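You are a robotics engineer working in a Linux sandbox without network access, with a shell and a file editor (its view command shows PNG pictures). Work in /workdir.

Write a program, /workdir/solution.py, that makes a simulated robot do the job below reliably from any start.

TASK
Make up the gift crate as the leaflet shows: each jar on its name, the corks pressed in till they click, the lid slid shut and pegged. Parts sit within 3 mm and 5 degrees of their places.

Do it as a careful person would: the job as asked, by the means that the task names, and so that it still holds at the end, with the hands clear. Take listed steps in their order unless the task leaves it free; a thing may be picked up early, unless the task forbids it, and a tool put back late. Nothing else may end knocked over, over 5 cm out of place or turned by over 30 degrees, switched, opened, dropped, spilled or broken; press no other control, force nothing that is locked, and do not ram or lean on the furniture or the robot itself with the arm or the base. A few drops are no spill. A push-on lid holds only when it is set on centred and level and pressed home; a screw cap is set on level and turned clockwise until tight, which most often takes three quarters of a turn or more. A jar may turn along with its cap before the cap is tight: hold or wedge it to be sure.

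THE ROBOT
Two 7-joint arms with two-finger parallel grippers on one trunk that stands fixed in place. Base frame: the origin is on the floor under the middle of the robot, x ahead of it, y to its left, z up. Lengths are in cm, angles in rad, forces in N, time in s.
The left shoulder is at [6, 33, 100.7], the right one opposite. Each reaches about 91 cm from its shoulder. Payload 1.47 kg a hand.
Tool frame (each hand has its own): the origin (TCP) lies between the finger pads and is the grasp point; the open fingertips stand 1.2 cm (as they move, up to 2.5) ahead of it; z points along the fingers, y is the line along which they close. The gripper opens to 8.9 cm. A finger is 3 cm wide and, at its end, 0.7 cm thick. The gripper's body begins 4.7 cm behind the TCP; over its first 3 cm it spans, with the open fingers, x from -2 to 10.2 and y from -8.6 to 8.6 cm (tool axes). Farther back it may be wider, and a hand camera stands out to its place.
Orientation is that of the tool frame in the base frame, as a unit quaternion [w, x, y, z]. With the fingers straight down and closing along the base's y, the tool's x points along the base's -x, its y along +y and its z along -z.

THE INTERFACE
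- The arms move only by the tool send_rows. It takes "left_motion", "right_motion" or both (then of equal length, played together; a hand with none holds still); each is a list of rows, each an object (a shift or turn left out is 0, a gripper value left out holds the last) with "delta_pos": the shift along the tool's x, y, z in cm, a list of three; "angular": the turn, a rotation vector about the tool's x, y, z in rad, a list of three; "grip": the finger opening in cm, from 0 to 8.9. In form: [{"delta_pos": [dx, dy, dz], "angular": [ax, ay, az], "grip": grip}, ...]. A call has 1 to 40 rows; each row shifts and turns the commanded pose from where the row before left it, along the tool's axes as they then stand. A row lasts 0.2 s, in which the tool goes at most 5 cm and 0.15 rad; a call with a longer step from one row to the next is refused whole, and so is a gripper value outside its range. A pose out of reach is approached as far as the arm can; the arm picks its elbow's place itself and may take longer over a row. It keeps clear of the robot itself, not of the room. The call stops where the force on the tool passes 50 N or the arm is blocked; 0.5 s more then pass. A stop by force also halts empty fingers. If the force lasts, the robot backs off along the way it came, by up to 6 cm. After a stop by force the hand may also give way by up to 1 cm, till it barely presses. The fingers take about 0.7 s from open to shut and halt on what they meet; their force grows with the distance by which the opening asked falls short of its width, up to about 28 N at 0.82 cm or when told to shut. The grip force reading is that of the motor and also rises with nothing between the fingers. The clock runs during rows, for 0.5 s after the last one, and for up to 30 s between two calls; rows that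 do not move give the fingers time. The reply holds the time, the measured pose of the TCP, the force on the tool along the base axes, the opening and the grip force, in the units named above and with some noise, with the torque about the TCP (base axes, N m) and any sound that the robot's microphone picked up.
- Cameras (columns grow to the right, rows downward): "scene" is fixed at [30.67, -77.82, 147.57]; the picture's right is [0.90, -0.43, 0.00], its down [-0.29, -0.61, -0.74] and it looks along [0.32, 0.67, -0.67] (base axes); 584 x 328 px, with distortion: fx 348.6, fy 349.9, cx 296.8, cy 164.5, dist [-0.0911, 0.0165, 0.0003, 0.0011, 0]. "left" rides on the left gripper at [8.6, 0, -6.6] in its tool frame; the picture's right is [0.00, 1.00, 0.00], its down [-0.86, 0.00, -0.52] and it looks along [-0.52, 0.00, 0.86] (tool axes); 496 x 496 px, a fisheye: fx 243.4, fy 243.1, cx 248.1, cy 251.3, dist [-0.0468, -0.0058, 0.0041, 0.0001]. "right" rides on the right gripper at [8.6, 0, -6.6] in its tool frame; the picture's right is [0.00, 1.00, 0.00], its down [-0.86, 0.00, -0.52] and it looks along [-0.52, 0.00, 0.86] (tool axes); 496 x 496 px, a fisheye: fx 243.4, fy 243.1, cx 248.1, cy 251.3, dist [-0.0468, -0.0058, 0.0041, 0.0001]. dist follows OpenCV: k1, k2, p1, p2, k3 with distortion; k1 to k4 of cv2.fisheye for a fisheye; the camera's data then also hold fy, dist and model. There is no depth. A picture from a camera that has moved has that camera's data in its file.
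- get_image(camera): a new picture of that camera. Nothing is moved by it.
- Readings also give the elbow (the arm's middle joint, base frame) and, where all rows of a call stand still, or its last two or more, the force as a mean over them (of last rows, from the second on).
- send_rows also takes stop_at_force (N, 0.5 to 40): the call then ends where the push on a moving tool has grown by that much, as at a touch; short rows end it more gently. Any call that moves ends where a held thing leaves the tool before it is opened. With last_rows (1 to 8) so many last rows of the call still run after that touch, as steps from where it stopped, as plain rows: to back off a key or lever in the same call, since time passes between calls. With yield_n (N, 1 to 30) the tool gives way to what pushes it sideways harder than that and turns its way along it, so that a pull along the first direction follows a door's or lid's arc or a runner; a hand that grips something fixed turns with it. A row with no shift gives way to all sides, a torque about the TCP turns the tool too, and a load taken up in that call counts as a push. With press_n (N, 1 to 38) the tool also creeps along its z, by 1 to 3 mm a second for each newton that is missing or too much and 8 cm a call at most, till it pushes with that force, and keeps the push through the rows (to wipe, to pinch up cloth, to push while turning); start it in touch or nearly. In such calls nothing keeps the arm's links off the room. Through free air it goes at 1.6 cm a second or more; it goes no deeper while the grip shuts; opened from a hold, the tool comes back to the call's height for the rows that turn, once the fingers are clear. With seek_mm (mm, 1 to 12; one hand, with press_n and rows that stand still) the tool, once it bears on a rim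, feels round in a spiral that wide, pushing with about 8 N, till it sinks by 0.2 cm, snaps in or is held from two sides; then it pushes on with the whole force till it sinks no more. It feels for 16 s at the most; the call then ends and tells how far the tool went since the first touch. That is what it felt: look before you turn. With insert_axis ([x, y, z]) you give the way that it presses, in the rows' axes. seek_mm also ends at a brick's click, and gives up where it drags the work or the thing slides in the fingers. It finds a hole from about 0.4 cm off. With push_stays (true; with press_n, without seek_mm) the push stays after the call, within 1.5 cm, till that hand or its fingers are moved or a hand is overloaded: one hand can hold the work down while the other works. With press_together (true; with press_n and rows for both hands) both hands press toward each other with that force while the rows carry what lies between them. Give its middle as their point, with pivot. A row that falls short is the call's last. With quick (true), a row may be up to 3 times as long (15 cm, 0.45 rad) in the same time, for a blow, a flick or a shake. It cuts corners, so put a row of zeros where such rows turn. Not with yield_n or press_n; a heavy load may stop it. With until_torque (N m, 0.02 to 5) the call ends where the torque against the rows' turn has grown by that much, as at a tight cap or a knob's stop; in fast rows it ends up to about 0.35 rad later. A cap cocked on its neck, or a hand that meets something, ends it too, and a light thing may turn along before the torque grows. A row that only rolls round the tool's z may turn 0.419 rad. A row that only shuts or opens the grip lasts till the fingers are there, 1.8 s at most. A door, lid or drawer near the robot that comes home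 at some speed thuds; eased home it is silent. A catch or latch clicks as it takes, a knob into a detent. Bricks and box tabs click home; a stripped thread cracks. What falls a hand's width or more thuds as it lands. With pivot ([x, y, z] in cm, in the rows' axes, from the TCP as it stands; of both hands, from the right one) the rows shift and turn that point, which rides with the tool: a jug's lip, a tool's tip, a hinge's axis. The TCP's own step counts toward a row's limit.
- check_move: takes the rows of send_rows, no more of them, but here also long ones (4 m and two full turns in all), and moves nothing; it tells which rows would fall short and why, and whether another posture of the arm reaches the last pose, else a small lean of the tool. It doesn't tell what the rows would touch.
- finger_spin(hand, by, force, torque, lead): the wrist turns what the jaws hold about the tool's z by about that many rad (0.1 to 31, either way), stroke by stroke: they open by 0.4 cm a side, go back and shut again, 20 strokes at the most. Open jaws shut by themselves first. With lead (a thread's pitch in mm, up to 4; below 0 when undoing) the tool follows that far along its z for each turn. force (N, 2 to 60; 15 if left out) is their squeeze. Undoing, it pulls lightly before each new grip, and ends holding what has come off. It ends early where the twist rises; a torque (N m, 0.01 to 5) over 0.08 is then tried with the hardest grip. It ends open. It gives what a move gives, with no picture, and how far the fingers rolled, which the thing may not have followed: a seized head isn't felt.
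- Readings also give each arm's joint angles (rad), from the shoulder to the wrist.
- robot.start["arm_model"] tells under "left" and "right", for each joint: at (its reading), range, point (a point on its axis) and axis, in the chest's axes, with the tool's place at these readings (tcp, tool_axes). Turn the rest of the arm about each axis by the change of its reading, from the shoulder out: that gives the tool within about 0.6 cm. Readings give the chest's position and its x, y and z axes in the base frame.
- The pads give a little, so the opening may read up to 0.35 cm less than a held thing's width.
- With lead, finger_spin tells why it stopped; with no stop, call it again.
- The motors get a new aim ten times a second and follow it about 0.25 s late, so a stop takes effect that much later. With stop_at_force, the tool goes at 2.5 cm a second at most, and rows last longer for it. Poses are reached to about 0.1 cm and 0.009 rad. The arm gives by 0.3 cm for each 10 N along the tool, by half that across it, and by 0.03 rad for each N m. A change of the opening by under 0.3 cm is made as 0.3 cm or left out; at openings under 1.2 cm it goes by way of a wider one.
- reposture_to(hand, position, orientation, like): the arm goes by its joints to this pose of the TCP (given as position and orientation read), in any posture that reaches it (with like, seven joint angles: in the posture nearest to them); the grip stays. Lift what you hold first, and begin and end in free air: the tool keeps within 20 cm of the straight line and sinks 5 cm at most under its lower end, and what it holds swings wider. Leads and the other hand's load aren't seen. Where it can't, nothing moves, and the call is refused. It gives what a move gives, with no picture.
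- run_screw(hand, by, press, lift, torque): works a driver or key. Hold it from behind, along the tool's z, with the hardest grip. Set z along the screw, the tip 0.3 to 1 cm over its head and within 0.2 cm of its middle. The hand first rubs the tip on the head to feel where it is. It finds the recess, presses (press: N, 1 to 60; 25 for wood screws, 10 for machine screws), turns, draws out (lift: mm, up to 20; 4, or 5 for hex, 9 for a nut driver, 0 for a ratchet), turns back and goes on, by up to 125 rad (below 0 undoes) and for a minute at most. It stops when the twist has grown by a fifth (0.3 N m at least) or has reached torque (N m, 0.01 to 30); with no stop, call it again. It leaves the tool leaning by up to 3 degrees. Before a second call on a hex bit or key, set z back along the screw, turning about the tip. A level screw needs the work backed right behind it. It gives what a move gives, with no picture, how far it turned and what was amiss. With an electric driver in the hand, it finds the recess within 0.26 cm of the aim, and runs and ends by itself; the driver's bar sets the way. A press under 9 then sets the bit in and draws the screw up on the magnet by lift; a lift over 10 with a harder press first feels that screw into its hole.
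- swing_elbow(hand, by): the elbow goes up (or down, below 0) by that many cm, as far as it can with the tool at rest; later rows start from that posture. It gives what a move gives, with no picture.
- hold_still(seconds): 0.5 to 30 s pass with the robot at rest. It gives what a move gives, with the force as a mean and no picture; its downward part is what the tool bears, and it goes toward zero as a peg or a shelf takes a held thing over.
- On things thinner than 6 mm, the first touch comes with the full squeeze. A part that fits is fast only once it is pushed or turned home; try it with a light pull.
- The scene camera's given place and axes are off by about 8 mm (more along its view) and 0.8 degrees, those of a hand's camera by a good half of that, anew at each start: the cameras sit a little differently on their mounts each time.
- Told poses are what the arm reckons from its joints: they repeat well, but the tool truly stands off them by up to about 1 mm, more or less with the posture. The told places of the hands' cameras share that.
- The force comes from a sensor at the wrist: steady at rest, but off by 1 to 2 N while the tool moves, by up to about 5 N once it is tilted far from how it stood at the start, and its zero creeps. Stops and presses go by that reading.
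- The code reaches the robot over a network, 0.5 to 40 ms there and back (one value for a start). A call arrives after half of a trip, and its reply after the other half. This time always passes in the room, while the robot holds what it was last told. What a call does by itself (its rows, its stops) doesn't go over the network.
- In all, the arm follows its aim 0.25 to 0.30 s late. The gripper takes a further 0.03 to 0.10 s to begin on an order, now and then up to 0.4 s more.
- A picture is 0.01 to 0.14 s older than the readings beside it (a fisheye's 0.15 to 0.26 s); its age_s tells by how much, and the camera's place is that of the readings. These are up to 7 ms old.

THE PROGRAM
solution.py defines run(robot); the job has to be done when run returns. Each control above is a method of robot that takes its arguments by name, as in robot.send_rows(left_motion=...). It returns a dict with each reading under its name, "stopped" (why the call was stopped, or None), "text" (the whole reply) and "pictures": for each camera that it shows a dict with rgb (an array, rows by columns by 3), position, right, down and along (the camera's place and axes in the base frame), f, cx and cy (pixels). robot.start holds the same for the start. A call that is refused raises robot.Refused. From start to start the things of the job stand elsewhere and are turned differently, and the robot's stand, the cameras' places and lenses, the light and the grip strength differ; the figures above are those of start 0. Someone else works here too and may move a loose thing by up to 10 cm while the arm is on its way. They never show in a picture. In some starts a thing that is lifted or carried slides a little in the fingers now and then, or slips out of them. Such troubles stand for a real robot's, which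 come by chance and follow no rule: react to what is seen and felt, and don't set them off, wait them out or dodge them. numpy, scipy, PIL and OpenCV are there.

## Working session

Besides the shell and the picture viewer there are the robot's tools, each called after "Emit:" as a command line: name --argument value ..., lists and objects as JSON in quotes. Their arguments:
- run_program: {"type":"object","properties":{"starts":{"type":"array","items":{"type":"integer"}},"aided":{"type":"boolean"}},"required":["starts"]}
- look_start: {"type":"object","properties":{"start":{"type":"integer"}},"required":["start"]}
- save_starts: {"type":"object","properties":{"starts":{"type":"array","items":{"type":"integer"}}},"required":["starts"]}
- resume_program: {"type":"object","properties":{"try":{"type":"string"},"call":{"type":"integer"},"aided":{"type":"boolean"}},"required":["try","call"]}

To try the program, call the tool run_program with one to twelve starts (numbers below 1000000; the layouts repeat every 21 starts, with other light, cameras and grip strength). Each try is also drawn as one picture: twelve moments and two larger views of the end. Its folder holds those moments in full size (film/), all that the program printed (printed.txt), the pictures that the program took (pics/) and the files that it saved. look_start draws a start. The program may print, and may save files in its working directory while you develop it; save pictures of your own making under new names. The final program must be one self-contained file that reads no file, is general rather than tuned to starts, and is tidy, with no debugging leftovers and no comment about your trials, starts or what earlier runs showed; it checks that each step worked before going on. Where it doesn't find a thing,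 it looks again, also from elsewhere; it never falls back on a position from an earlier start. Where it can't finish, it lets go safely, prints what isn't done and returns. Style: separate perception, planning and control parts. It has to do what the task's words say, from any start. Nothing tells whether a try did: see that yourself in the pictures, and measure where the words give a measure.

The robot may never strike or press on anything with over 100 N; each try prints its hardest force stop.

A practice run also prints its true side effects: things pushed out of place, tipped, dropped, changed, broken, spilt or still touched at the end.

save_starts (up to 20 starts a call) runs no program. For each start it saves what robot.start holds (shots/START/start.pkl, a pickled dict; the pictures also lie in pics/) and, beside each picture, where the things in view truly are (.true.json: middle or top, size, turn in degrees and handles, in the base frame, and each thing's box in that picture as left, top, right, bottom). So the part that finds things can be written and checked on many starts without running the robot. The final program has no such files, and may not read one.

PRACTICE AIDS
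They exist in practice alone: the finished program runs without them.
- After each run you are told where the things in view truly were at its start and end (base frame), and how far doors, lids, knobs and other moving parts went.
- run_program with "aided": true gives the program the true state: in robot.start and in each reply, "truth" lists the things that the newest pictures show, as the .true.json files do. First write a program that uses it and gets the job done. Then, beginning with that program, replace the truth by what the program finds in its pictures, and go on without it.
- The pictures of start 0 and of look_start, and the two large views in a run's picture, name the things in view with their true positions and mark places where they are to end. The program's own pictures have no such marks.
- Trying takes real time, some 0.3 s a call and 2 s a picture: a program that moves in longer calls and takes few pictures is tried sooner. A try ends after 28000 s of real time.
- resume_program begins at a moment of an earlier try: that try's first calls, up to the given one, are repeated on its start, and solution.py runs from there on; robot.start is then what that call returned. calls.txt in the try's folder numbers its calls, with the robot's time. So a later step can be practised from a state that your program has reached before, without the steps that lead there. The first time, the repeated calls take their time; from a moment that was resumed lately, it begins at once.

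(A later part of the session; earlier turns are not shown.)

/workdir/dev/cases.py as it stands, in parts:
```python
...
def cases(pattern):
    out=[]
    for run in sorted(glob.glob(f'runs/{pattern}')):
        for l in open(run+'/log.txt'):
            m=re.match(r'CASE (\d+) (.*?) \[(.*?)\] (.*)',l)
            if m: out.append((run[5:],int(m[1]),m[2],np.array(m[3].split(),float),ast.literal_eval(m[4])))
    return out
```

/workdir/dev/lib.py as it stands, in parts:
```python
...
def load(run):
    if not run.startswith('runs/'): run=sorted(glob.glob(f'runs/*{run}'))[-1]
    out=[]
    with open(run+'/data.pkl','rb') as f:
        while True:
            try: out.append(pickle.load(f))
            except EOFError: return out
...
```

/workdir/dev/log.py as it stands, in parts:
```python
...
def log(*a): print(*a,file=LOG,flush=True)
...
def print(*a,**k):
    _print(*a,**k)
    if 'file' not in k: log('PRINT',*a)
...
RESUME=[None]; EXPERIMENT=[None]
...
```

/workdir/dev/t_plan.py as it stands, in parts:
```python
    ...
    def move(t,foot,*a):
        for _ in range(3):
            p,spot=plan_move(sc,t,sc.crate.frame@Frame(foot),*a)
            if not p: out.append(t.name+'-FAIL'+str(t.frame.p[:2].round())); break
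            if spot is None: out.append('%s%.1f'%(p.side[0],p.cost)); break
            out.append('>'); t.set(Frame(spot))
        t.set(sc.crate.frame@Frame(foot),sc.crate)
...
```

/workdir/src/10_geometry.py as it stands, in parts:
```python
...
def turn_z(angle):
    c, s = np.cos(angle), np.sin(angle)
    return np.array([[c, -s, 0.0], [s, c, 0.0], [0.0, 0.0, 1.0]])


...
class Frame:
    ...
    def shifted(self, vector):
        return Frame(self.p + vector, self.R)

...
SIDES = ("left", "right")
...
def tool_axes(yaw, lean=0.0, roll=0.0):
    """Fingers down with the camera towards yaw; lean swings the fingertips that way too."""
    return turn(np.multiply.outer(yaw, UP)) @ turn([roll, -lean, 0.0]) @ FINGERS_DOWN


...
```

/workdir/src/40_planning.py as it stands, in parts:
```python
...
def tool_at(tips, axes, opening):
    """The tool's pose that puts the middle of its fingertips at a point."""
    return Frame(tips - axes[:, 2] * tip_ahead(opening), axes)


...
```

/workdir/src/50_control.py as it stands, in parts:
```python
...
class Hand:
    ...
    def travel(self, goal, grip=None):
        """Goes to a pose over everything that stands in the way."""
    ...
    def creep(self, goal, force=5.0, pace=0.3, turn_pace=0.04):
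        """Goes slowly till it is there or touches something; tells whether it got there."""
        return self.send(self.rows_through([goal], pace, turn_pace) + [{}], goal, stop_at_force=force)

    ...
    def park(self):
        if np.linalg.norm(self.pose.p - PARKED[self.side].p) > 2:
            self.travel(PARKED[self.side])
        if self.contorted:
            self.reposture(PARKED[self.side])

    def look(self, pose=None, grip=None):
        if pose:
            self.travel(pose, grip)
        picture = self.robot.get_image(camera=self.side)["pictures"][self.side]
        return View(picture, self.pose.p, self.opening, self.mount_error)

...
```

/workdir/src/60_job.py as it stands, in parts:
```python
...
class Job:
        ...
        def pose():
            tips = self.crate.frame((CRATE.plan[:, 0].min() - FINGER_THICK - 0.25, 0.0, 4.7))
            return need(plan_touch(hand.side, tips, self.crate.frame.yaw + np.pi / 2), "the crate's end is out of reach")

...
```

```bash
cd /workdir; cat src/60_job.py
```

```text
# ======================================================================================
# The job
# ======================================================================================

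SET_DOWN_OFFSETS = list(product(np.arange(-0.75, 0.8, 0.25), repeat=2))
CORK_OFFSETS = list(product((-0.15, 0.0, 0.15), repeat=2))
JAR_DEPTHS, CORK_DEPTHS, PEG_DEPTHS = (1.4, 1.1, 0.9, 0.7), (1.0, 0.8, 0.6), (1.3, 1.0)
JAR_TOLERANCE = 0.14
TRIES = 4


class Job:
    def __init__(self, robot):
        self.scene = Scene()
        self.crate = self.scene.crate = self.scene.add("crate", CRATE, Frame.upright(70.0, 0.0, TABLE_TOP, -np.pi / 2))
        self.arms = Arms(robot, self.scene)
        self.eyes = Surveyor(self.arms, self.scene)
        self.base = self.crate    # what things are being put into: the crate, and at the end its lid
        self.origin = None        # where the thing in hand was taken from

    # ---- taking and leaving ----

    def take(self, hand, thing, grip, opening, depth):
        """Takes a thing with the tool at `grip` in its frame, after a last look from just above it."""
        view = hand.look((thing.frame @ grip).raised(depth + 2.5), opening)
        need(self.scene.track(view, thing) and not self.scene.missing(view), f"the {thing.name} or a neighbour has moved")
        pose = thing.frame @ grip
        hand.move(pose.raised(depth + 1.0), pace=1.0)
        need(hand.creep(pose, 6.0), f"the fingers met something on their way to the {thing.name}")
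        hand.grip(0.0)
        if abs(hand.opening - thing.shape.grip_width) > min(0.3, thing.shape.grip_width / 2):
            hand.grip(opening)
            raise Mishap(f"the fingers did not close on the {thing.name}")
        hand.hold, hand.held_width = grip.inverse(), hand.opening
        hand.hold.p[::2] -= pose.local(hand.pose.p)[::2]
        self.scene.held, self.origin = thing, thing.frame

    def leave(self, hand, slack=RELEASE_SLACK, carrier=None, rise=3.0):
        thing, hand.hold, self.scene.held = self.scene.held, None, None
        thing.set(thing.frame, carrier)
        hand.grip(hand.opening + slack)
        hand.rise(rise)

    def set_down(self, hand, frame):
        """Stands what the hand holds on the table or in its stand."""
        thing = self.scene.held
        hand.travel(frame.raised(3.0) @ hand.hold.inverse())
        if thing.shape.stand:
            self.eyes.check_hold(hand)
        pose = frame @ hand.hold.inverse()
        hand.move(pose.raised(3.0), pace=1.0)
        if hand.creep(pose.raised(0.4), 3.0):
            hand.creep(pose.raised(-0.4), 3.0, 0.1)
        self.leave(hand, GRASP_SLACK)
        thing.set(frame)

    def aim(self, hand, place):
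        """The tool's pose that has what it holds at a place in the crate."""
        return self.base.frame @ place @ hand.hold.inverse()

    def hover(self, hand, place, check_hold=True):
        """Brings what the hand holds over a place in the crate, following the crate if it has moved."""
        for _ in range(3):
            if self.scene.track(hand.look(self.aim(hand, place)), self.base):
                if check_hold:
                    self.eyes.check_hold(hand)
                return hand.move(self.aim(hand, place), pace=1.0)
            self.eyes.locate(self.crate, hand)
            self.arms.use(hand.side)
        raise Mishap("the crate can't be made out")

    def lower(self, hand, place, force):
        """Lowers what the hand holds onto a place till it bears; gives how far above the place it stays."""
        if hand.creep(self.aim(hand, place.raised(0.5)), force, 0.3):
            hand.creep(self.aim(hand, place.raised(-0.3)), force, 0.1)
        return self.above(hand, place)

    def above(self, hand, place):
        return hand.pose.p[2] - self.aim(hand, place).p[2]

    # ---- round things ----

    def take_round(self, thing, plan):
        """Takes an upright round thing; gives the turn about its axis that it is to be set down with."""
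        hand = self.arms.use(plan.side)
        thing.set(Frame(thing.frame.p), thing.carrier)
        self.take(hand, thing, round_grasp(thing.shape, np.zeros(3), plan, plan.take.yaw), plan.opening, plan.depth)
        hand.rise(1.5, 0.8)
        return hand, turn_z(plan.put.yaw - plan.take.yaw)

    def fetch(self, thing, foot, depths, offsets=((0.0, 0.0),), max_drop=0.0):
        """Takes a round thing that is to go to a foot in the crate; gives the hand and where to let go."""
        for _ in range(3):
            self.eyes.locate(thing)
            plan, spot = plan_move(self.scene, thing, self.base.frame @ Frame(foot), depths, offsets, max_drop)
            hand, spin = self.take_round(thing, need(plan, f"no way to bring the {thing.name} to its place"))
            if spot is None:
                axes = self.base.frame.R.T
                return hand, Frame(foot + axes @ plan.put.offset + UP * plan.put.drop, axes @ spin)
            self.set_down(hand, Frame(spot, spin))
        raise Mishap(f"the {thing.name} could not be brought over")

    def bear_on(self, thing, opening, way=0.0):
        """Sets the fingertips of a hand on a thing's top; gives the hand."""
        plan = need(plan_press(self.scene, thing, opening, way), f"no way to get at the {thing.name}")
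        hand = self.arms.use(plan.side)
        hand.travel(plan.pose.raised(3.0), grip=opening)
        need(not hand.creep(plan.pose.raised(0.7), 3.0) or not hand.creep(plan.pose.raised(-0.5), 3.0, 0.1),
             f"the {thing.name} is not under the fingers")
        return hand

    def measure_jar(self, jar):
        """Sees where a jar stands in the crate; gives the thing that makes its top."""
        scene = self.scene
        cork = scene.cork_on(jar)
        for back, yaw in ((6.0, None), (8.0, 0.6), (8.0, -0.6)):
            hand = self.arms.nearer(self.crate.frame.p * (1, 0, 0) + (0, 4 - jar.local.p[0], 0))
            view = hand.look_at(jar.frame.p, 20.0, yaw, back)
            if not scene.track(view, self.crate):
                self.eyes.locate(self.crate)
            elif scene.track(view, cork or jar, 1.1):
                jar.local = Frame((*(cork or jar).local.p[:2], FLOOR))
                return cork or jar
        raise Mishap(f"the {jar.name} is not seen in its cell")

    # ---- the steps ----

    def wake(self):
        for hand in self.arms.hands.values():
            hand.reposture(PARKED[hand.side])

    def bring_crate_near(self):
        self.eyes.locate(self.crate)
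        plan = plan_drag(self.scene)
        if plan:
            hand = self.arms.use(plan.side)
            self.take(hand, self.crate, plan.grip, plan.opening, 1.2)
            hand.creep(plan.journey[-1] @ hand.hold.inverse(), 15.0, 0.5, 0.02)
            self.leave(hand, 1.2)
            self.crate.set(Frame.upright(*self.crate.frame.p[:2], TABLE_TOP, self.crate.frame.yaw))
            self.eyes.locate(self.crate, hand)

    def fit_divider(self, shape, seat):
        divider = self.scene.loose(shape)[0]
        self.eyes.locate(divider)
        plan = need(plan_divider(self.scene, divider, seat), f"no way to fit the {divider.name}")
        above, askew, square, down = (self.crate.frame.inverse() @ frame for frame in plan.journey)
        hand = self.arms.use(plan.side)
        self.take(hand, divider, plan.grip, plan.opening, 1.8)
        hand.rise(2.5, 0.8)
        for _ in range(3):
            self.hover(hand, above)
            if hand.creep(self.aim(hand, askew), 3.0, 0.4) and hand.creep(self.aim(hand, square), 10.0):
                self.scene.track(hand.look(), self.crate)
                hand.move(self.aim(hand, square), pace=1.0)
                if self.lower(hand, down, 6.0) < 0.3:
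                    self.leave(hand, 1.3, self.crate)
                    divider.local = down
                    return
            hand.rise(-self.above(hand, above), 0.5)
        raise Mishap(f"the {divider.name} did not go down its guides")

    def pack_jar(self, name):
        jar = self.scene.of(JARS[name])[0]
        hand, place = self.fetch(jar, CELLS[name], JAR_DEPTHS, SET_DOWN_OFFSETS, 0.45)
        for failed in (False, True, True):
            self.hover(hand, place.raised(RIM + 0.9 - FLOOR), failed)
            if hand.creep(self.aim(hand, place.raised(1.2)), 5.0, 0.5):
                hand.move(self.aim(hand, place.raised(1.0)), pace=1.0)
                hand.creep(self.aim(hand, place.raised(-0.1 if place.p[2] < FLOOR + 0.1 else 0.0)), 3.0, 0.12)
                self.leave(hand, carrier=self.crate, rise=4.0)
                jar.local = Frame((*place.p[:2], FLOOR))
                return
        raise Mishap(f"the {jar.name} caught on its way in")

    def centre_jar(self, name):
        """The fingers leave no room to set a jar down in the middle of every cell, so it is drawn there by its top."""
        jar = self.scene.of(JARS[name])[0]
        drag = way = np.zeros(3)
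        for count in range(5):
            top = self.measure_jar(jar)
            lag, way = drag - way, self.crate.frame(CELLS[name]) - jar.frame.p
            if np.linalg.norm(way) < JAR_TOLERANCE * (1 + 0.15 * count):
                return
            drag = way + (np.clip(lag + 0.7 * way, -0.3, 0.3) if count else 0.1 * unit(way))
            hand = self.bear_on(top, 2.4, drag)
            hand.press(4.0, 1.0, drag)
            hand.rise(3.0)
        raise Mishap(f"the {jar.name} stays off its name")

    def set_cork(self, name):
        cork, jar = self.scene.loose(CORK)[0], self.scene.of(JARS[name])[0]
        seat = jar.local.p + UP * (OPEN_HEIGHT - CORK_PLUG + 0.15)
        hand, place = self.fetch(cork, seat, CORK_DEPTHS, CORK_OFFSETS)
        for failed in (False, True, True):
            self.hover(hand, place.raised(4.2), failed)
            hand.creep(self.aim(hand, place.raised(1.2)), 5.0, 0.5)
            if self.lower(hand, place, 6.0) < 0.35:
                self.leave(hand, carrier=self.crate)
                cork.local = Frame(seat)
                return
        raise Mishap(f"the cork does not enter the {jar.name}")

    def press_cork(self, name):
        jar = self.scene.of(JARS[name])[0]
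        cork = self.measure_jar(jar)
        hand = self.bear_on(cork, 0.0)
        heard = hand.clicks
        for force in (20.0, 30.0, 37.0):
            hand.press(force)
            if hand.clicks > heard:
                break
        hand.rise(3.0)
        need(hand.clicks > heard, f"the cork of the {jar.name} did not click")
        cork.local = jar.local.raised(OPEN_HEIGHT - CORK_PLUG)

    def brace(self, hand):
        """Stands shut fingers just behind the crate's high end, so that it can't slide away from the lid."""
        def pose():
            tips = self.crate.frame((CRATE.plan[:, 0].min() - FINGER_THICK - 0.25, 0.0, 4.7))
            return need(plan_touch(hand.side, tips, self.crate.frame.yaw + np.pi / 2), "the crate's end is out of reach")

        need(self.scene.track(hand.look_at(self.crate.frame.p, 24.0), self.crate), "the crate has moved")
        hand.travel(pose().raised(5.0), grip=0.0)
        need(hand.creep(pose(), 4.0, 0.5), "the fingers met something behind the crate")

    def start_lid(self):
        """Lays the lid's leading edge on the crate's low end and feeds it into the grooves till they carry it."""
        def along(out, up):
            return self.aim(hand, LID_SHUT.shifted((out, 0.0, up)))

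        lid = self.scene.of(LID)[0]
        self.eyes.locate(self.crate)
        self.eyes.locate(lid)
        plan = need(plan_lid(self.scene, lid), "no way to bring the lid to the crate")
        hand = self.arms.use(plan.side)
        self.take(hand, lid, plan.grip, plan.opening, 1.4)
        hand.rise(2.0, 0.6)
        for sink in (0.05, 0.3, -0.15):
            hand.travel(along(LID_TRAVEL + 2.0, 0.7))
            self.eyes.check_hold(hand)
            self.brace(self.arms.other(hand))
            hand.move(along(LID_TRAVEL + 2.0, 0.7), pace=1.0)
            if hand.creep(along(LID_TRAVEL - 1.3, 0.7), 3.0, 0.2):
                hand.creep(along(LID_TRAVEL - 1.3, -sink), 4.0, 0.1)
                if hand.creep(along(LID_TRAVEL - 4.0, -sink), 4.0, 0.15) and hand.creep(along(LID_TRAVEL - 9.0, 0.0), 5.0):
                    self.leave(hand, 1.2, self.crate)
                    lid.local = LID_SHUT.shifted((LID_TRAVEL - 9.0, 0.0, 0.0))
                    return
            hand.creep(along(LID_TRAVEL + 2.0, 0.0), 10.0)
        raise Mishap("the lid does not enter its grooves")

    def shut_lid(self):
        """Pushes the lid home with one finger; ungripped, it follows its grooves without wedging."""
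        lid = self.scene.of(LID)[0]
        for _ in range(3):
            self.eyes.locate(self.crate, self.arms.hands["right"])
            view = self.arms.hands["right"].look_at(lid.frame((2.0, 0, 0)), 20.0)
            self.scene.track(view, self.crate)
            need(self.scene.track(view, lid), "the lid is not in its grooves")
            out = lid.local.p[0] - LID_SHUT.p[0]
            if out < 0.15:
                self.base = lid
                return
            plan = need(plan_lid(self.scene, lid), "no way to get at the lid")
            hand = self.arms.hands[plan.side]
            self.brace(self.arms.other(hand))
            start, end = (self.crate.frame @ LID_SHUT.shifted((x, 0.0, 0.2)) @ plan.grip for x in (out, -1.6))
            hand.travel(start.raised(3.0), grip=plan.opening)
            need(hand.creep(start), "the fingers met something on their way to the lid")
            for _ in range(4):
                hand.creep(end, 7.0, 0.5)
                left = (hand.pose.p - end.p) @ self.crate.frame.R[:, 0]
                hand.move(end.shifted((left + 0.6) * self.crate.frame.R[:, 0]), pace=0.5)
                if left < 1.0:
                    break
            lid.local = LID_SHUT.shifted((max(0.0, left - 0.7), 0.0, 0.0))
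            hand.rise(3.0)
            self.arms.use(hand.side)
        raise Mishap("the lid does not shut")

    def set_peg(self, hole):
        peg = self.scene.loose(PEG)[0]
        hand, place = self.fetch(peg, np.array([BAR_X, hole[1], BAR_TOP - PEG_SHANK]), PEG_DEPTHS)
        for _ in range(3):
            self.hover(hand, place.raised(PEG_SHANK + 1.2))
            if self.lower(hand, place, 4.0) > PEG_SHANK - 0.6:
                hand.press(10.0, seek_mm=5.0)
            if self.above(hand, place) < PEG_SHANK - 0.6:
                hand.press(10.0, 1.0 + 1.5 * max(0.0, self.above(hand, place)))
            if self.above(hand, place) < 0.45:
                self.leave(hand, 0.8, self.crate)
                return
            hand.rise(PEG_SHANK + 1.2 - self.above(hand, place), 0.5)
        raise Mishap("the peg does not go into its hole")

    def steps(self):
        """The leaflet's steps in order, as (what it is, method, arguments)."""
        steps = [("getting ready", self.wake)]
        steps += [(f"calibrating the {side} camera", self.eyes.calibrate, side) for side in SIDES[::-1]]
        steps += [("finding the parts", self.eyes.survey), ("bringing the crate within reach", self.bring_crate_near),
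                  ("the long divider", self.fit_divider, LONG_DIVIDER, Frame((0, 0, FLOOR)))]
        steps += [(f"short divider {k + 2}", self.fit_divider, SHORT_DIVIDER, Frame.upright(k * PITCH, 0, FLOOR, np.pi / 2))
                  for k in (-1, 0, 1)]
        steps += [("bringing the crate within reach", self.bring_crate_near)]
        for name in CELLS:
            steps += [(f"the {name} jar", step, name) for step in (self.pack_jar, self.centre_jar)]
        for name in FRONT_ROW:
            steps += [(f"the {name} jar's cork", step, name) for step in (self.set_cork, self.press_cork)]
        steps += [("the last check of the jars", self.centre_jar, name) for name in CELLS]
        steps += [("the lid", self.start_lid), ("the lid", self.shut_lid)]
        return steps + [(f"peg {k + 1}", self.set_peg, hole) for k, hole in enumerate(HOLES)]

    def let_go(self):
        """Puts back what is in a hand, and takes both hands out of the way."""
        for hand in sorted(self.arms.hands.values(), key=lambda hand: hand.hold is not None):
            if hand.hold:
                self.set_down(hand, self.origin)
            hand.park()

    def attempt(self, what, step, *arguments):
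        """Tries a step several times; tells whether it worked."""
        for count in range(TRIES + 1):
            try:
                if count:
                    self.let_go()
                if count < TRIES:
                    step(*arguments)
                    return True
            except Mishap as mishap:
                print(f"Trouble with {what}: {mishap}.")
        return False

    def run(self):
        steps = self.steps()
        while steps and self.attempt(*steps[0]):
            steps.pop(0)
        self.attempt("clearing the hands", self.let_go)
        undone = ", ".join(dict.fromkeys(what for what, *_ in steps))
        print(f"Not done: {undone}." if steps else "The crate is made up.")


def run(robot):
    Job(robot).run()
```

```bash
cd /workdir; cat dev/cases.py dev/cv.py dev/lib.py dev/log.py dev/drop.py dev/collect2.py dev/rs.py dev/b.sh dev/skip.py
```

```text
import re,ast
def cases(pattern):
    out=[]
    for run in sorted(glob.glob(f'runs/{pattern}')):
        for l in open(run+'/log.txt'):
            m=re.match(r'CASE (\d+) (.*?) \[(.*?)\] (.*)',l)
            if m: out.append((run[5:],int(m[1]),m[2],np.array(m[3].split(),float),ast.literal_eval(m[4])))
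    return out
# cv.py pattern offset cols k1 k2 ... : one picture of each case
exec(open('/workdir/dev/lib.py').read()); exec(open('dev/cases.py').read())
C=cases(sys.argv[1]); ims=[]; L={}
for k in map(int,sys.argv[4:]):
    run,n,*_=C[k]
    if run not in L: L[run]=load(run)
    im=raw(V(L[run][n+int(sys.argv[2])]))[10:330,70:430].copy(); cv2.putText(im,str(k),(5,20),0,0.7,(255,255,0),2); ims.append(im)
sheet('v/a.png',ims,int(sys.argv[3]))
import glob,pickle,time,sys
for _f in sorted(glob.glob('/workdir/src/*.py')): exec(compile(open(_f).read(),_f,'exec'))
np.set_printoptions(precision=3,suppress=True,linewidth=170)
def mkview(d,err=np.zeros(6)): return View(d['pic'],d['read'][d['side']+'_position'],d['read'][d['side']+'_grip_width'],err)
def truth(d,name):
    T=d['truth'] if isinstance(d['truth'],list) else d['truth']['things']
    return [t for t in T if t['name']==name]
def draw(view,items,scale=2,blockers=(),mask=False,crop=None):
    im=cv2.resize(np.clip(view.rgb*1.3,0,255).astype(np.uint8),None,fx=scale,fy=scale,interpolation=cv2.INTER_CUBIC)
    pts=[]
    for shape,frame in items:
        m=Matches(view,shape,frame,2,blockers); ok=m.agreeing(frame); uv=(view.project(frame(m.points))+0.5)*scale-0.5; pts.append(uv)
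        for p,o in zip(uv,ok): cv2.circle(im,tuple(np.round(p*8).astype(int)),8,(0,255,0) if o else (255,0,255),-1,cv2.LINE_AA,3)
    if mask:
        for s in gripper_solids(view.opening):
            c=s.placed(view.tool).corners()
            for i in range(8):
                for j in (1,2,4):
                    if not i&j: cv2.polylines(im,[np.round((view.project(line(c[i],c[i|j],0.5))+.5)*scale).astype(np.int32)],False,(0,255,255),1)
    if crop is not None:
        c=np.round((view.project(crop[0])+.5)*scale).astype(int); r=crop[1]
        im=np.pad(im,((r,r),(r,r),(0,0)))[max(c[1],0):max(c[1],0)+2*r,max(c[0],0):max(c[0],0)+2*r]
    return im
def sheet(f,ims,cols):
    H=max(i.shape[0] for i in ims);W=max(i.shape[1] for i in ims)
    ims=[np.pad(i,((0,H-i.shape[0]),(0,W-i.shape[1]),(0,0))) for i in ims]
    while len(ims)%cols: ims.append(ims[0]*0)
    cv2.imwrite(f,np.ascontiguousarray(np.vstack([np.hstack(ims[j:j+cols]) for j in range(0,len(ims),cols)])[...,::-1]))
def load(run):
    if not run.startswith('runs/'): run=sorted(glob.glob(f'runs/*{run}'))[-1]
    out=[]
    with open(run+'/data.pkl','rb') as f:
        while True:
            try: out.append(pickle.load(f))
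            except EOFError: return out
def V(d):
    pic=dict(d['pic']); pic['rgb']=cv2.imdecode(pic['rgb'],1); return View(pic,d['p'],d['opening'],d['err'])
def shape_of(n): return {'crate':CRATE,'cork':CORK,'lid':LID,'long divider':LONG_DIVIDER,'short divider':SHORT_DIVIDER,'peg':PEG}.get(n) or JARS[n.split()[0]]
def S(d):
    sc=Scene(); st=d.get('state')
    if not st:
        for n,p,R,packed in d['things']:
            t=sc.add(n,shape_of(n),Frame(p,R)); t.stand=[]
            if n=='crate': sc.crate=t
            if packed: t.set(Frame(p,R),sc.crate)
        if d['hold']: sc.held=min([t for t in sc.things if t.name==d['hold'][0]],key=lambda t:np.linalg.norm(t.frame.p-d['p']))
        return sc
    SO=lambda L:[Solid(Frame(*f),h,r) for f,h,r in L]; sc.fixtures=SO(st['fixtures'])
    for n,f,packed,lost,stand in st['things']:
        t=sc.add(n,shape_of(n),Frame())
        if n=='crate': sc.crate=t
        t.local,t.carrier,t.lost,t.stand=Frame(*f),sc.crate if packed else None,lost,SO(stand)
    if st['held'] is not None: sc.held=sc.things[st['held']]
    return sc
def holder(d):
    """side, tool frame, hold, opening of the hand that holds"""
    for k,(e,h,pose,hold,op) in d['state']['hands'].items():
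        if hold: return k,Frame(*pose),Frame(*hold),op
def raw(v,scale=1): return cv2.resize(np.clip(v.rgb*1.2,0,255).astype(np.uint8),None,fx=scale,fy=scale,interpolation=cv2.INTER_CUBIC)
def states(run):
    run=sorted(glob.glob(f'runs/*{run}'))[-1]; out=[]
    with open(run+'/states.pkl','rb') as f:
        while True:
            try: out.append(pickle.load(f))
            except EOFError: return out
# dev wrappers: log every call, keep every picture
import pickle,time,inspect,traceback
np.set_printoptions(precision=2,suppress=True,linewidth=170)
LOG=open('log.txt','w'); PICS=open('data.pkl','wb'); NP=[0]; TRUTH=[None]; NCALL=[0]; LAST=[None]
def log(*a): print(*a,file=LOG,flush=True)
_print=print
def print(*a,**k):
    _print(*a,**k)
    if 'file' not in k: log('PRINT',*a)
def where():
    return '>'.join([f'{f.function}:{f.lineno}' if f.function not in('send','call','attempt','run','wrapped') else '' for f in inspect.stack(0)[2:9] if f.function not in('send','call','attempt','run','wrapped','<module>','_run_code')][::-1])
def things(o):
    t=o.get('truth'); return None if t is None else (t if isinstance(t,list) else t['things'])
class Spy:
    def __init__(s,r): s.r=r; s.start=r.start; s.Refused=r.Refused; s.job=None
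    def get_image(s,camera):
        o=s.r.get_image(camera=camera); NCALL[0]+=1; h=s.job.arms.hands[camera]; sc=s.job.scene
        pic=dict(o['pictures'][camera]); pic['rgb']=cv2.imencode('.png',np.ascontiguousarray(pic['rgb']))[1]
        pickle.dump(dict(n=NP[0],side=camera,pic=pic,p=h.pose.p,opening=h.opening,err=h.mount_error,truth=things(o),where=where(),
            hold=None if not h.hold else (sc.held.name,h.hold.p,h.hold.R),state=state(s.job),things=[(t.name,t.frame.p,t.frame.R,t.packed) for t in sc.things]),PICS); PICS.flush()
        x=''
        if things(o):
            TRUTH[0]=things(o)
            h=next((q for q in s.job.arms.hands.values() if q.hold),h)
            if h.hold:
                c=sc.held.frame([0,0,np.mean([0,sc.held.shape.heights[1]])])
                T=[t for t in things(o) if sc.held.name in t['name']]
                if T: t=min(T,key=lambda t:np.linalg.norm(t['centre']-c)); x=f"held {sc.held.name} off {(t['centre']-c)@turn_z(h.pose.yaw)} tilt {t.get('tilt')}"
        log(f'#{NCALL[0]} PIC {NP[0]} {camera[0]} {where()}',x); NP[0]+=1
        return o
    def __getattr__(s,n):
        def f(**k):
            try: o=getattr(s.r,n)(**k)
            except s.Refused as e:
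                log('REFUSED',n,{a:np.round(b,2) if a in('position','orientation','like') else b for a,b in k.items() if 'motion' not in a},e); raise
            NCALL[0]+=1; LAST[0]=o
            if n=='check_move': log(f'#{NCALL[0]} check',o['text']); return o
            side=k.get('hand') or ('left' if 'left_motion' in k else 'right')
            w,x,y,z=o[side+'_orientation']; a=np.degrees(tool_angles(Rotation.from_quat([x,y,z,w]).as_matrix()))
            extra=' '.join(l for l in o['text'].split('\n') if any(q in l.lower() for q in('sound','click','thud','heard','seek','felt','sank','short of')))
            log(f"#{NCALL[0]} {o['time_s']:.0f}s {side[0]} {where()} p{np.array(o[side+'_position'])} a{np.round(a)} F{np.array(o[side+'_wrist_force'])} w{o[side+'_grip_width']} g{o[side+'_grasp_force']} J{np.round(o[side+'_joint angles'],1)}",o['stopped'] or '',extra)
            return o
        return f
def wrap_fn(name,show):
    fn=globals()[name]
    def wrapped(*a,**k):
        t=time.process_time(); r=fn(*a,**k); log('  ',name,show(r,*a),'%.1fs'%(time.process_time()-t)); return r
    globals()[name]=wrapped
def dg(x): return int(round(np.degrees(x)))
wrap_fn('plan_transfer',lambda o,*a:o and '%s c%.1f ln%d s%+.1f d%.1f y%d>%d off%s dr%.2f'%(o.side,o.cost,dg(o.lean),o.shift,o.depth,dg(o.take.yaw),dg(o.put.yaw),o.put.offset[:2],o.put.drop))
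wrap_fn('plan_rigid',lambda o,*a:o and f'{o.side} c{o.cost:.1f} {o.grip.p} {np.degrees(tool_angles(o.grip.R))} to {o.journey[-1].p}')
wrap_fn('plan_press',lambda o,*a:o and f'{o.side} c{o.cost:.1f} ln{dg(o.lean)} y{dg(o.yaw)} {a[3:]}')
wrap_fn('calibrate',lambda r,*a:f'{r[0][:3]} {np.degrees(r[0][3:])} {r[1].p} sh{r[2]:.2f} {a[2:]}')
_Fit=Fit
class Fit(_Fit):
    def __init__(s,views,shape,frame,*a,**k):
        _Fit.__init__(s,views,shape,frame,*a,**k); x=''
        if TRUTH[0] and shape is not CORK:
            c=s.frame([0.4 if shape is CRATE else 0,0,shape.heights[1]/2]); t=min(TRUTH[0],key=lambda t:np.linalg.norm(t['centre']-c)); x=f"{t['name']} err {(c-t['centre'])[:2]}"
        log(f'   fit {shape.colour}{shape.radius:.0f} {s.frame.p} y{np.degrees(s.frame.yaw):.1f} t{np.degrees(s.frame.tilt):.1f} moved {s.frame.p-frame.p} n{s.count} sh{s.share:.2f} dbt{s.doubt.max():.2f}',x)
def state(job):
    sc=job.scene; F=lambda f:None if f is None else (f.p,f.R); SO=lambda L:[(F(s.frame),s.half,s.round) for s in L]
    return dict(things=[(t.name,F(t.local),t.packed,t.lost,SO(t.stand)) for t in sc.things],fixtures=SO(sc.fixtures),base=job.base.name,
        held=sc.things.index(sc.held) if sc.held else None,origin=F(job.origin),
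        hands={k:(h.mount_error,h.height_error,F(h.pose),F(h.hold),h.opening) for k,h in job.arms.hands.items()})
def shape_of(n): return {'crate':CRATE,'cork':CORK,'lid':LID,'long divider':LONG_DIVIDER,'short divider':SHORT_DIVIDER,'peg':PEG}.get(n) or JARS[n.split()[0]]
def restore(job,st):
    sc=job.scene; SO=lambda L:[Solid(Frame(*f),h,r) for f,h,r in L]; sc.things=[sc.crate]; sc.fixtures=SO(st['fixtures'])
    for n,f,packed,lost,stand in st['things']:
        t=sc.crate if n=='crate' else sc.add(n,shape_of(n),Frame())
        t.local,t.carrier,t.lost,t.stand=Frame(*f),sc.crate if packed else None,lost,SO(stand)
        if n==st['base']: job.base=t
    for k,h in job.arms.hands.items(): h.mount_error,h.height_error=st['hands'][k][:2]; h.aimed=h.pose
class DevJob(Job):
    first=0; last=999; skip=False
    def steps(s):
        s.all=Job.steps(s); return s.all[s.first:s.last]
    def let_go(s):
        s.note(); Job.let_go(s)
    def note(s):
        pickle.dump(dict(call=NCALL[0],step=s.k,state=state(s)),STATES); STATES.flush(); log('STEP',s.k,s.all[s.k][0],'after call',NCALL[0])
    def attempt(s,what,step,*a):
        if step!=s.let_go: s.k=s.k+1 if hasattr(s,'k') else s.first; s.note()
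        return Job.attempt(s,what,step,*a)
STATES=open('states.pkl','wb')
RESUME=[None]; EXPERIMENT=[None]
def run(robot):
    spy=Spy(robot); job=spy.job=DevJob(spy)
    if RESUME[0]:
        folder,call=RESUME[0][:2]
        with open('/workdir/runs/'+folder+'/states.pkl','rb') as f:
            while True:
                d=pickle.load(f)
                if d['call']==call: break
        restore(job,d['state']); job.first=d['step']; NCALL[0]=call
        if len(RESUME[0])>2: job.last=RESUME[0][2]
    try: EXPERIMENT[0](job) if EXPERIMENT[0] else job.run()
    except Exception as e:
        log(traceback.format_exc())
        try:
            for s in SIDES: spy.get_image(s)
        except Exception: pass
        print('FAILED',repr(e),traceback.extract_tb(e.__traceback__)[-1].name,'call',NCALL[0])
    print('cpu %.0f pics %d calls %d'%(time.process_time(),NP[0],NCALL[0]))
# practice: lets things fall on their way. DROP[0] = share of the way, or None
import os
RNG=np.random.default_rng(int(os.getcwd().split('start')[-1])+1000*int(os.path.basename(os.getcwd())[:3]))
DROP=[None]
_send=Hand.send
def send(h,rows,goal=None,**o):
    if h.hold and DROP[0] is not None and h.scene.held.shape is not CRATE and 'travel' in where() and len(rows)>6:
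        k=int(DROP[0]*(len(rows)-4)); DROP[0]=None; rows=[dict(r) for r in rows[:k+3]]; rows[k]['grip']=h.opening+0.9
        log('FORCED DROP row',k); _send(h,rows+[{}],None); h.aimed=h.pose
        return _send(h,[{'grip':0.0},{},{},{}],None)
    return _send(h,rows,goal,**o)
Hand.send=send
def guarded_attempt(s,what,step,*a):
    if step==s.let_go: return _attempt(s,what,step,*a)
    n=step.__name__; mode=int(os.getcwd().split('start')[-1])%3
    p={'fit_divider':[1,float(a[:1]==(SHORT_DIVIDER,)),0][mode],'pack_jar':[0.6,0.6,0.5*(a[:1] in [(q,) for q in BACK_ROW+('saffron',)])][mode],'set_cork':1,'start_lid':1,'set_peg':1}.get(n)
    def guarded(*a):
        if n in('centre_jar','press_cork','shut_lid'): return
        if p is None: return step(*a)
        if n=='set_cork': a=([q for q in (a[0],)+FRONT_ROW if s.scene.of(JARS[q]) and s.scene.of(JARS[q])[0].packed] or [None])[:1]
        if n=='set_peg': s.base=s.scene.add('x',CORK,s.crate.frame@LID_SHUT); s.scene.things.pop()
        DROP[0]=RNG.uniform(0.1,0.55 if n=='set_peg' else 0.9) if RNG.random()<p else None
        try: return step(*a)
        except (IndexError,KeyError): return
        except Mishap as m:
            DROP[0]=None
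            if 'slipped' not in str(m):
                log('SKIP',m)
                try: s.let_go()
                except Mishap: pass
                return
            t=[t for t in s.scene.things if t.lost][-1]; q=np.r_[t.frame.p[:2],TABLE_TOP]; h=s.arms.nearer(q); first=NP[0]
            h.look_at(q,26)
            T=[u for u in TRUTH[0] or [] if t.name in u['name'] and all(np.linalg.norm(o.frame([0,0,o.shape.heights[1]/2])-u['centre'])>1 for o in s.scene.resting() if o.shape is t.shape)]
            if T: u=min(T,key=lambda u:np.linalg.norm(u['centre']-q)); q=np.r_[u['centre'][:2],TABLE_TOP]
            h=s.arms.nearer(q); ahead=bearing(h.side,q); h.look_at(q+UP*2,20)
            for yaw in (-1.5,0,1.5): h.look_at(q+UP*2,17,ahead+yaw,8)
            log('CASE',first,t.name,t.frame.p,T and u); s.scene.things.remove(t)
    return _attempt(s,what,guarded,*a)
_attempt=DevJob.attempt; DevJob.attempt=guarded_attempt
RESUME[0]=('017_start8',88)
def ex(job):
    for h in job.arms.hands.values(): log(h.side,h.reading('joint angles'))
    try: job.fit_divider(SHORT_DIVIDER, Frame.upright(-PITCH, 0, FLOOR, np.pi / 2))
    except Mishap as m: log(m); log(LAST[0]['text'])
EXPERIMENT[0]=ex
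#!/bin/bash
cd /workdir; cat src/*.py $(for a in "$@"; do echo dev/$a.py; done) > solution.py; python3 -m py_compile solution.py
# statistics: after a drop take some pictures and go on without the thing
_attempt=DevJob.attempt
def attempt(s,what,step,*a):
    def guarded(*a):
        try: return step(*a)
        except IndexError: return
        except Mishap as m:
            if 'slipped' not in str(m): raise
            t=[t for t in s.scene.things if t.lost][0]; print('DROP',what,m,'call',NCALL[0],t.frame.p)
            s.note(); h=s.arms.nearer(t.frame.p); p=np.r_[t.frame.p[:2],TABLE_TOP]
            for hh,yaw,back in ((26,None,0),(20,0.7,8),(20,-0.7,8)): h.look_at(p,hh,yaw,back)
            for q in TRUTH[0] or []:
                if t.name in q['name']: log('TRUTH',q)
            s.scene.things.remove(t)
    if step==s.let_go: return _attempt(s,what,step,*a)
    return _attempt(s,what,guarded,*a)
DevJob.attempt=attempt
```

```bash
cd /workdir; cat > dev/t.py <<'E'
exec(open('/workdir/dev/lib.py').read()); exec(open('dev/cases.py').read())
C=cases('020_*')
for k,(run,n,name,p,t) in enumerate(C):
    if 'divider' in name or k<3: print(k,run[9:],n,name,p.round(0),t and {a:b for a,b in t.items() if a in('centre','tilt','yaw','turn','size')})
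print([ (k,c[2][:4],c[4] and c[4].get('tilt')) for k,c in enumerate(C) if 'divider' not in c[2]])
print(C[0][4])
E
python3 dev/t.py
```

```text
0 36 25 long divider [70. -4. 83.] {'centre': [65.7, -3.4, 81.6], 'size': [25.5, 0.3, 3.6], 'yaw': -99.0, 'tilt': 90}
1 36 32 short divider [ 62. -22.  83.] {'centre': [59.3, -28.1, 76.2], 'size': [12.7, 0.3, 3.6], 'yaw': -8.0, 'tilt': 0}
2 36 44 pesto jar [77. 13. 83.] {'centre': [80.1, 19.3, 76.1], 'size': [4.2, 4.2, 5.3], 'yaw': -3.0, 'tilt': 90}
17 39 23 long divider [62. -6. 83.] {'centre': [60.5, -6.9, 74.4], 'size': [25.5, 0.3, 3.6], 'yaw': -96.0, 'tilt': 99}
18 39 30 short divider [ 65. -13.  83.] {'centre': [62.9, -19.0, 76.2], 'size': [12.7, 0.3, 3.6], 'yaw': -18.0, 'tilt': 21}
19 39 37 short divider [ 64. -19.  83.] {'centre': [62.9, -19.0, 76.2], 'size': [12.7, 0.3, 3.6], 'yaw': -18.0, 'tilt': 21}
20 39 44 short divider [ 65. -23.  83.] {'centre': [60.7, -23.8, 75.8], 'size': [12.7, 0.3, 3.6], 'yaw': -15.0, 'tilt': 0}
29 40 37 short divider [ 58. -34.  83.] {'centre': [58.0, -36.2, 74.9], 'size': [12.7, 0.3, 3.6], 'yaw': 1.0, 'tilt': 117}
30 40 44 short divider [ 59. -23.  83.] {'centre': [57.8, -25.0, 76.2], 'size': [12.7, 0.3, 3.6], 'yaw': 1.0, 'tilt': 0}
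31 40 51 short divider [ 64. -19.  83.] {'centre': [60.5, -21.4, 74.4], 'size': [12.7, 0.3, 3.6], 'yaw': -6.0, 'tilt': 98}
43 42 33 long divider [54. -8. 83.] {'centre': [53.6, -8.4, 76.2], 'size': [25.5, 0.3, 3.6], 'yaw': -85.0, 'tilt': 0}
44 42 40 short divider [67. -5. 83.] {'centre': [65.4, -12.6, 78.5], 'size': [12.7, 0.3, 3.6], 'yaw': 24.0, 'tilt': 80}
45 42 47 short divider [ 65. -13.  83.] {'centre': [65.4, -12.6, 78.5], 'size': [12.7, 0.3, 3.6], 'yaw': 24.0, 'tilt': 80}
46 42 54 short divider [ 58. -34.  83.] {'centre': [57.6, -32.2, 75.7], 'size': [12.7, 0.3, 3.6], 'yaw': 6.0, 'tilt': 90}
57 43 28 short divider [ 58. -31.  83.] {'centre': [56.8, -33.6, 76.2], 'size': [12.7, 0.3, 3.6], 'yaw': 2.0, 'tilt': 0}
58 43 35 short divider [ 59. -33.  83.] {'centre': [56.8, -33.8, 76.2], 'size': [12.7, 0.3, 3.6], 'yaw': 3.0, 'tilt': 0}
59 43 42 short divider [ 66. -18.  83.] {'centre': [61.3, -23.1, 75.8], 'size': [12.7, 0.3, 3.6], 'yaw': 10.0, 'tilt': 0}
[(2, 'pest', 90), (3, 'oliv', 0), (4, 'pepp', 90), (5, 'hone', 0), (6, 'salt', 180), (7, 'juni', 0), (8, 'lid', 0), (9, 'oliv', 0), (10, 'hone', 0), (11, 'saff', 85), (12, 'cork', []), (13, 'cork', []), (14, 'cork', []), (15, 'cork', []), (16, 'lid', 0), (21, 'pest', 0), (22, 'pepp', 90), (23, 'saff', 0), (24, 'cork', []), (25, 'cork', []), (26, 'cork', 0), (27, 'cork', 0), (28, 'lid', 0), (32, 'pest', 90), (33, 'oliv', 90), (34, 'pepp', 0), (35, 'chil', 0), (36, 'juni', 90), (37, 'saff', 90), (38, 'cork', []), (39, 'cork', []), (40, 'cork', 0), (41, 'cork', []), (42, 'lid', 0), (47, 'pest', 0), (48, 'pepp', 0), (49, 'chil', 0), (50, 'juni', 0), (51, 'saff', 90), (52, 'cork', []), (53, 'cork', []), (54, 'cork', []), (55, 'cork', []), (56, 'lid', 0), (60, 'oliv', 90), (61, 'pepp', 0), (62, 'salt', 90), (63, 'chil', 0), (64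, 'cork', []), (65, 'cork', []), (66, 'cork', []), (67, 'cork', []), (68, 'lid', 0), (69, 'pest', 90), (70, 'oliv', 90), (71, 'pepp', 0), (72, 'hone', 90), (73, 'cork', []), (74, 'cork', []), (75, 'cork', []), (76, 'cork', []), (77, 'lid', 0), (78, 'oliv', 0), (79, 'hone', 0), (80, 'cork', []), (81, 'cork', []), (82, 'cork', []), (83, 'cork', [])]
{'name': 'long divider', 'centre': [65.7, -3.4, 81.6], 'size': [25.5, 0.3, 3.6], 'yaw': -99.0, 'tilt': 90, 'foot_top_z': [81.5, 81.8]}
```

```bash
cd /workdir; rm -f v/a.png; python3 dev/cv.py '020_*' 3 4 0 17 18 20 29 31 44 46 59 2 11 70
```

```text
(no output)
```

View /workdir/v/a.png

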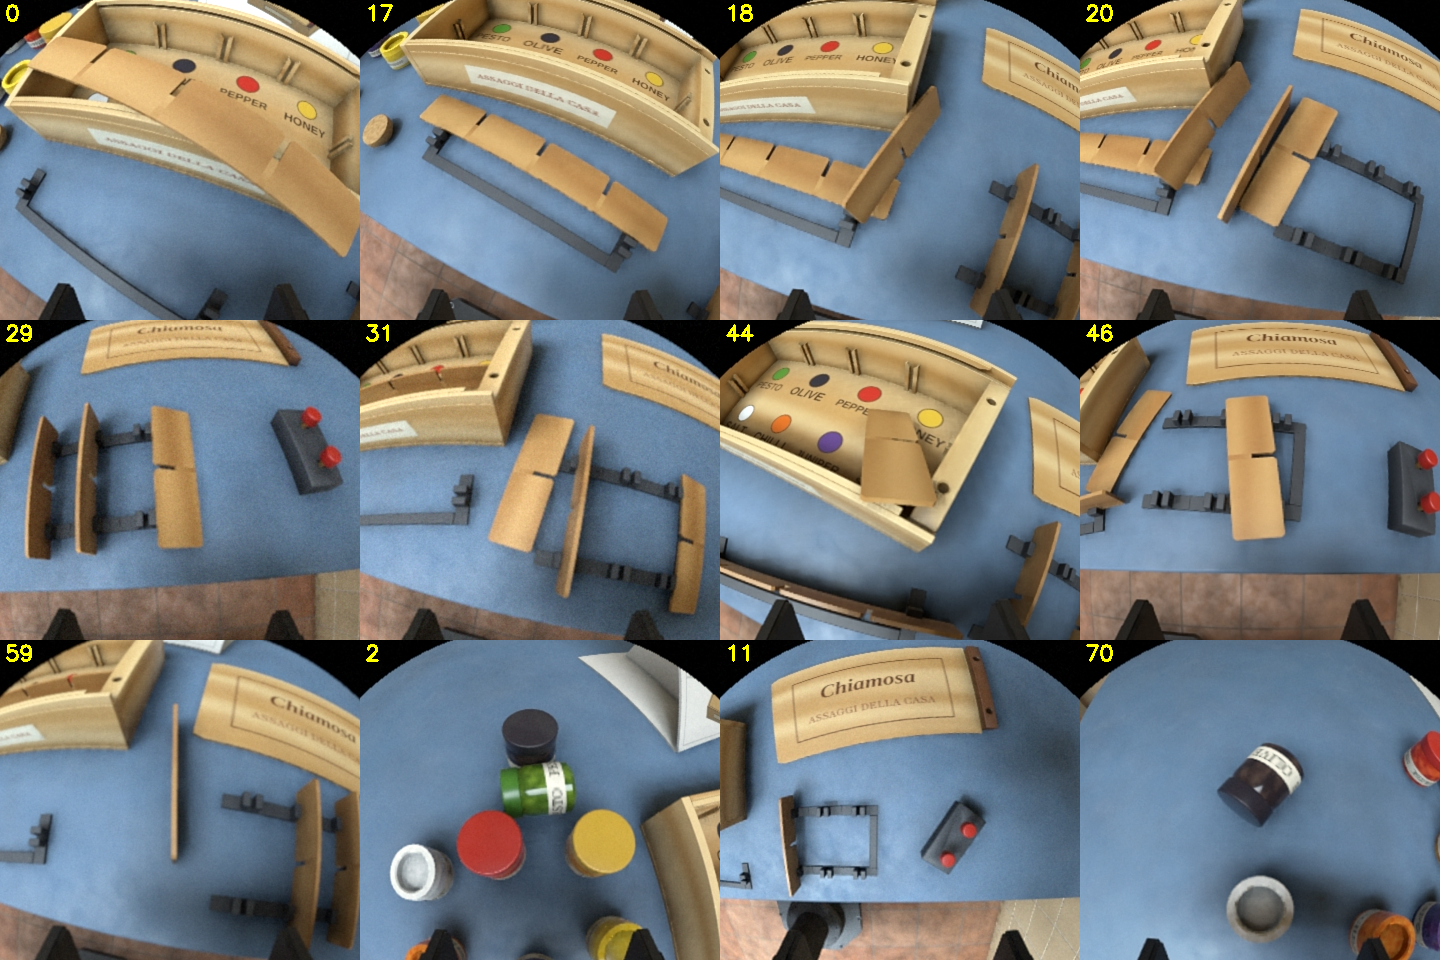

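```bash
cd /workdir
grep STEP runs/019_start24/log.txt | head -12
cat > dev/rs.py <<'E'
RESUME[0]=('019_start24',int([l for l in open('/workdir/runs/019_start24/log.txt') if l.startswith('STEP 5 ')][0].split()[-1]))
def ex(job):
    L,R=job.arms.hands['left'],job.arms.hands['right']
    C=np.array([58.,0,98])
    def trial(name,A,B,oa,ob):
        log('TRIAL',name)
        try:
            for h in (L,R): h.park()
            L.travel(A,oa); log('  L err',np.linalg.norm(L.pose.p-A.p).round(2))
            pre=B.shifted(-8*B.R[:,2]); R.travel(pre,ob); log('  R pre err',np.linalg.norm(R.pose.p-pre.p).round(2))
            ok=R.creep(B,5,0.5); log('  RESULT',name,ok,np.linalg.norm(R.pose.p-B.p).round(2),np.linalg.norm(L.pose.p-A.p).round(2),[l for l in LAST[0]['text'].split('\n') if ':' not in l[:25]])
            R.look(); R.move(pre)
        except Mishap as m: log('  RESULT',name,'mishap',m)
    q=np.pi/4
    for off in (6,3.6):
        trial(f'divider off {off}',tool_at(C,tool_axes(0,0,q)if tool_axes(0,0,q)[1,2]<0 else tool_axes(0,0,-q),3.6),tool_at(C+(off,0,0),tool_axes(0,0,q) if tool_axes(0,0,q)[1,2]>0 else tool_axes(0,0,-q),2.0),3.6,2.0)
    a=tool_axes(np.pi/2,-q); b=tool_axes(-np.pi/2,-q)
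    trial('jar outer',tool_at(C+a[:,2]*1.0,a,4.2),tool_at(C-b[:,2]*2.0,b,5.6),4.2,5.6)
    a=tool_axes(-np.pi/2,q)
    trial('jar inner',tool_at(C+a[:,2]*1.0,a,4.2),tool_at(C-b[:,2]*2.0,b,5.6),4.2,5.6)
    a=tool_axes(-np.pi/2,2*q); b=tool_axes(np.pi/2,2*q)@turn_z(np.pi/2)
    trial('opposed',tool_at(C+a[:,2]*0.5,a,3.5),tool_at(C+b[:,2]*0.5,b,4.9),3.5,4.9)
    b=tool_axes(np.pi/2,2*q)@turn_z(-np.pi/2)
    trial('opposed2',tool_at(C+a[:,2]*0.5,a,3.5),tool_at(C+b[:,2]*0.5,b,4.9),3.5,4.9)
    for s in SIDES: log([j['range'] for j in job.robot_start['arm_model'][s]['joints']] if 0 else '')
EXPERIMENT[0]=ex
E
dev/b.sh log rs; python3 - <<'E'
import pickle,glob
d=pickle.load(open(sorted(glob.glob('/workdir/shots/*/start.pkl'))[0],'rb')); print(d['arm_model']['left'])
E
```

```text
STEP 0 getting ready after call 0
STEP 1 calibrating the right camera after call 2
STEP 2 calibrating the left camera after call 18
STEP 3 finding the parts after call 35
STEP 4 bringing the crate within reach after call 52
STEP 5 the long divider after call 65
STEP 6 short divider 1 after call 87
STEP 7 short divider 2 after call 110
STEP 8 short divider 3 after call 133
STEP 9 bringing the crate within reach after call 156
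STEP 10 the pesto jar after call 160
STEP 11 the pesto jar after call 177
{'at': [1.17338, -0.36984, -0.80687, 1.9902, -0.26756, 1.4186, -2.69933], 'range': [[-3.05433, 3.05433], [-2.02458, 2.05949], [-3.05433, 3.05433], [-0.05236, 3.15905], [-3.05433, 3.05433], [-1.65806, 3.10669], [-3.05433, 3.05433]], 'point': [[6.0, 33.0, 0.0], [6.0, 33.0, 0.0], [1.9, 42.76, 27.32], [6.71, 41.11, 28.63], [39.2, 27.96, 30.84], [39.2, 27.96, 30.84], [46.07, 24.71, 21.14]], 'axis': [[0.0, 0.0, -1.0], [0.9221, 0.3871, 0.0], [0.1399, -0.3332, -0.9324], [0.3773, 0.8886, -0.261], [-0.8931, 0.4236, 0.1514], [0.4286, 0.9035, 0.0003], [-0.0003, -0.0002, 1.0]], 'slides': [False, False, False, False, False, False, False], 'tcp': [46.07, 24.71, 6.16], 'tool_axes': [[-1.0, 0.0007, -0.0003], [0.0007, 1.0, 0.0002], [0.0003, 0.0002, -1.0]]}
```

Emit:
resume_program --try "019_start24" --call 65

```text
start 24: the program ran to its end; ended at 260 s after 41 calls; force stops 0; side effects: none; picture: runs/021_start24/film.png
truly, at the start (base frame, cm): gift crate middle [71.7, -4.9, 77.7], turned -105.0 degrees; long divider middle [54.2, -2.1, 76.2], turned -82.0 degrees; short divider middle [57.6, -27.5, 76.2], turned 3.0 degrees; short divider middle [57.8, -31.9, 76.2], turned 3.0 degrees; short divider middle [58.1, -36.3, 76.2], turned 3.0 degrees; pesto jar middle [83.9, 26.5, 76.6], turned -113.0 degrees; olive jar middle [83.4, 19.2, 76.6], turned -78.0 degrees; pepper jar middle [76.6, 23.5, 76.6], turned -87.0 degrees; honey jar middle [76.5, 16.3, 76.6], turned -83.0 degrees; salt jar middle [76.3, 38.5, 76.1], turned -74.0 degrees; chilli jar middle [67.0, 29.0, 76.1], turned -117.0 degrees; juniper jar middle [69.4, 21.2, 76.1], turned -99.0 degrees; saffron jar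 middle [66.1, 14.7, 76.1], turned -90.0 degrees; sliding lid middle [77.0, -39.4, 75.0], turned -89.0 degrees; lid peg middle [54.1, -47.3, 76.6], turned -120.0 degrees; lid peg middle [57.6, -49.3, 76.6], turned -120.0 degrees
truly, at the end (base frame, cm): gift crate middle [69.8, -5.0, 77.7], turned -96.0 degrees; long divider middle [54.2, -2.1, 76.2], turned -82.0 degrees; short divider middle [57.6, -27.5, 76.2], turned 3.0 degrees; short divider middle [57.8, -31.9, 76.2], turned 3.0 degrees; short divider middle [58.1, -36.3, 76.2], turned 3.0 degrees; pesto jar middle [83.9, 26.5, 76.6], turned -113.0 degrees; olive jar middle [83.4, 19.2, 76.6], turned -78.0 degrees; pepper jar middle [76.6, 23.5, 76.6], turned -87.0 degrees; honey jar middle [76.5, 16.3, 76.6], turned -83.0 degrees; salt jar middle [76.3, 38.5, 76.1], turned -74.0 degrees; chilli jar middle [67.0, 29.0, 76.1], turned -117.0 degrees; juniper jar middle [69.4, 21.2, 76.1], turned -99.0 degrees; saffron jar middle [66.1, 14.7, 76.1], turned -90.0 degrees; sliding lid middle [77.0, -39.4, 75.0], turned -89.0 degrees; cork middle [68.3, 36.2, 75.0], turned -74.0 degrees; cork middle [53.7, 31.9, 75.0], turned -103.0 degrees
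cpu 1 pics 6 calls 106
```

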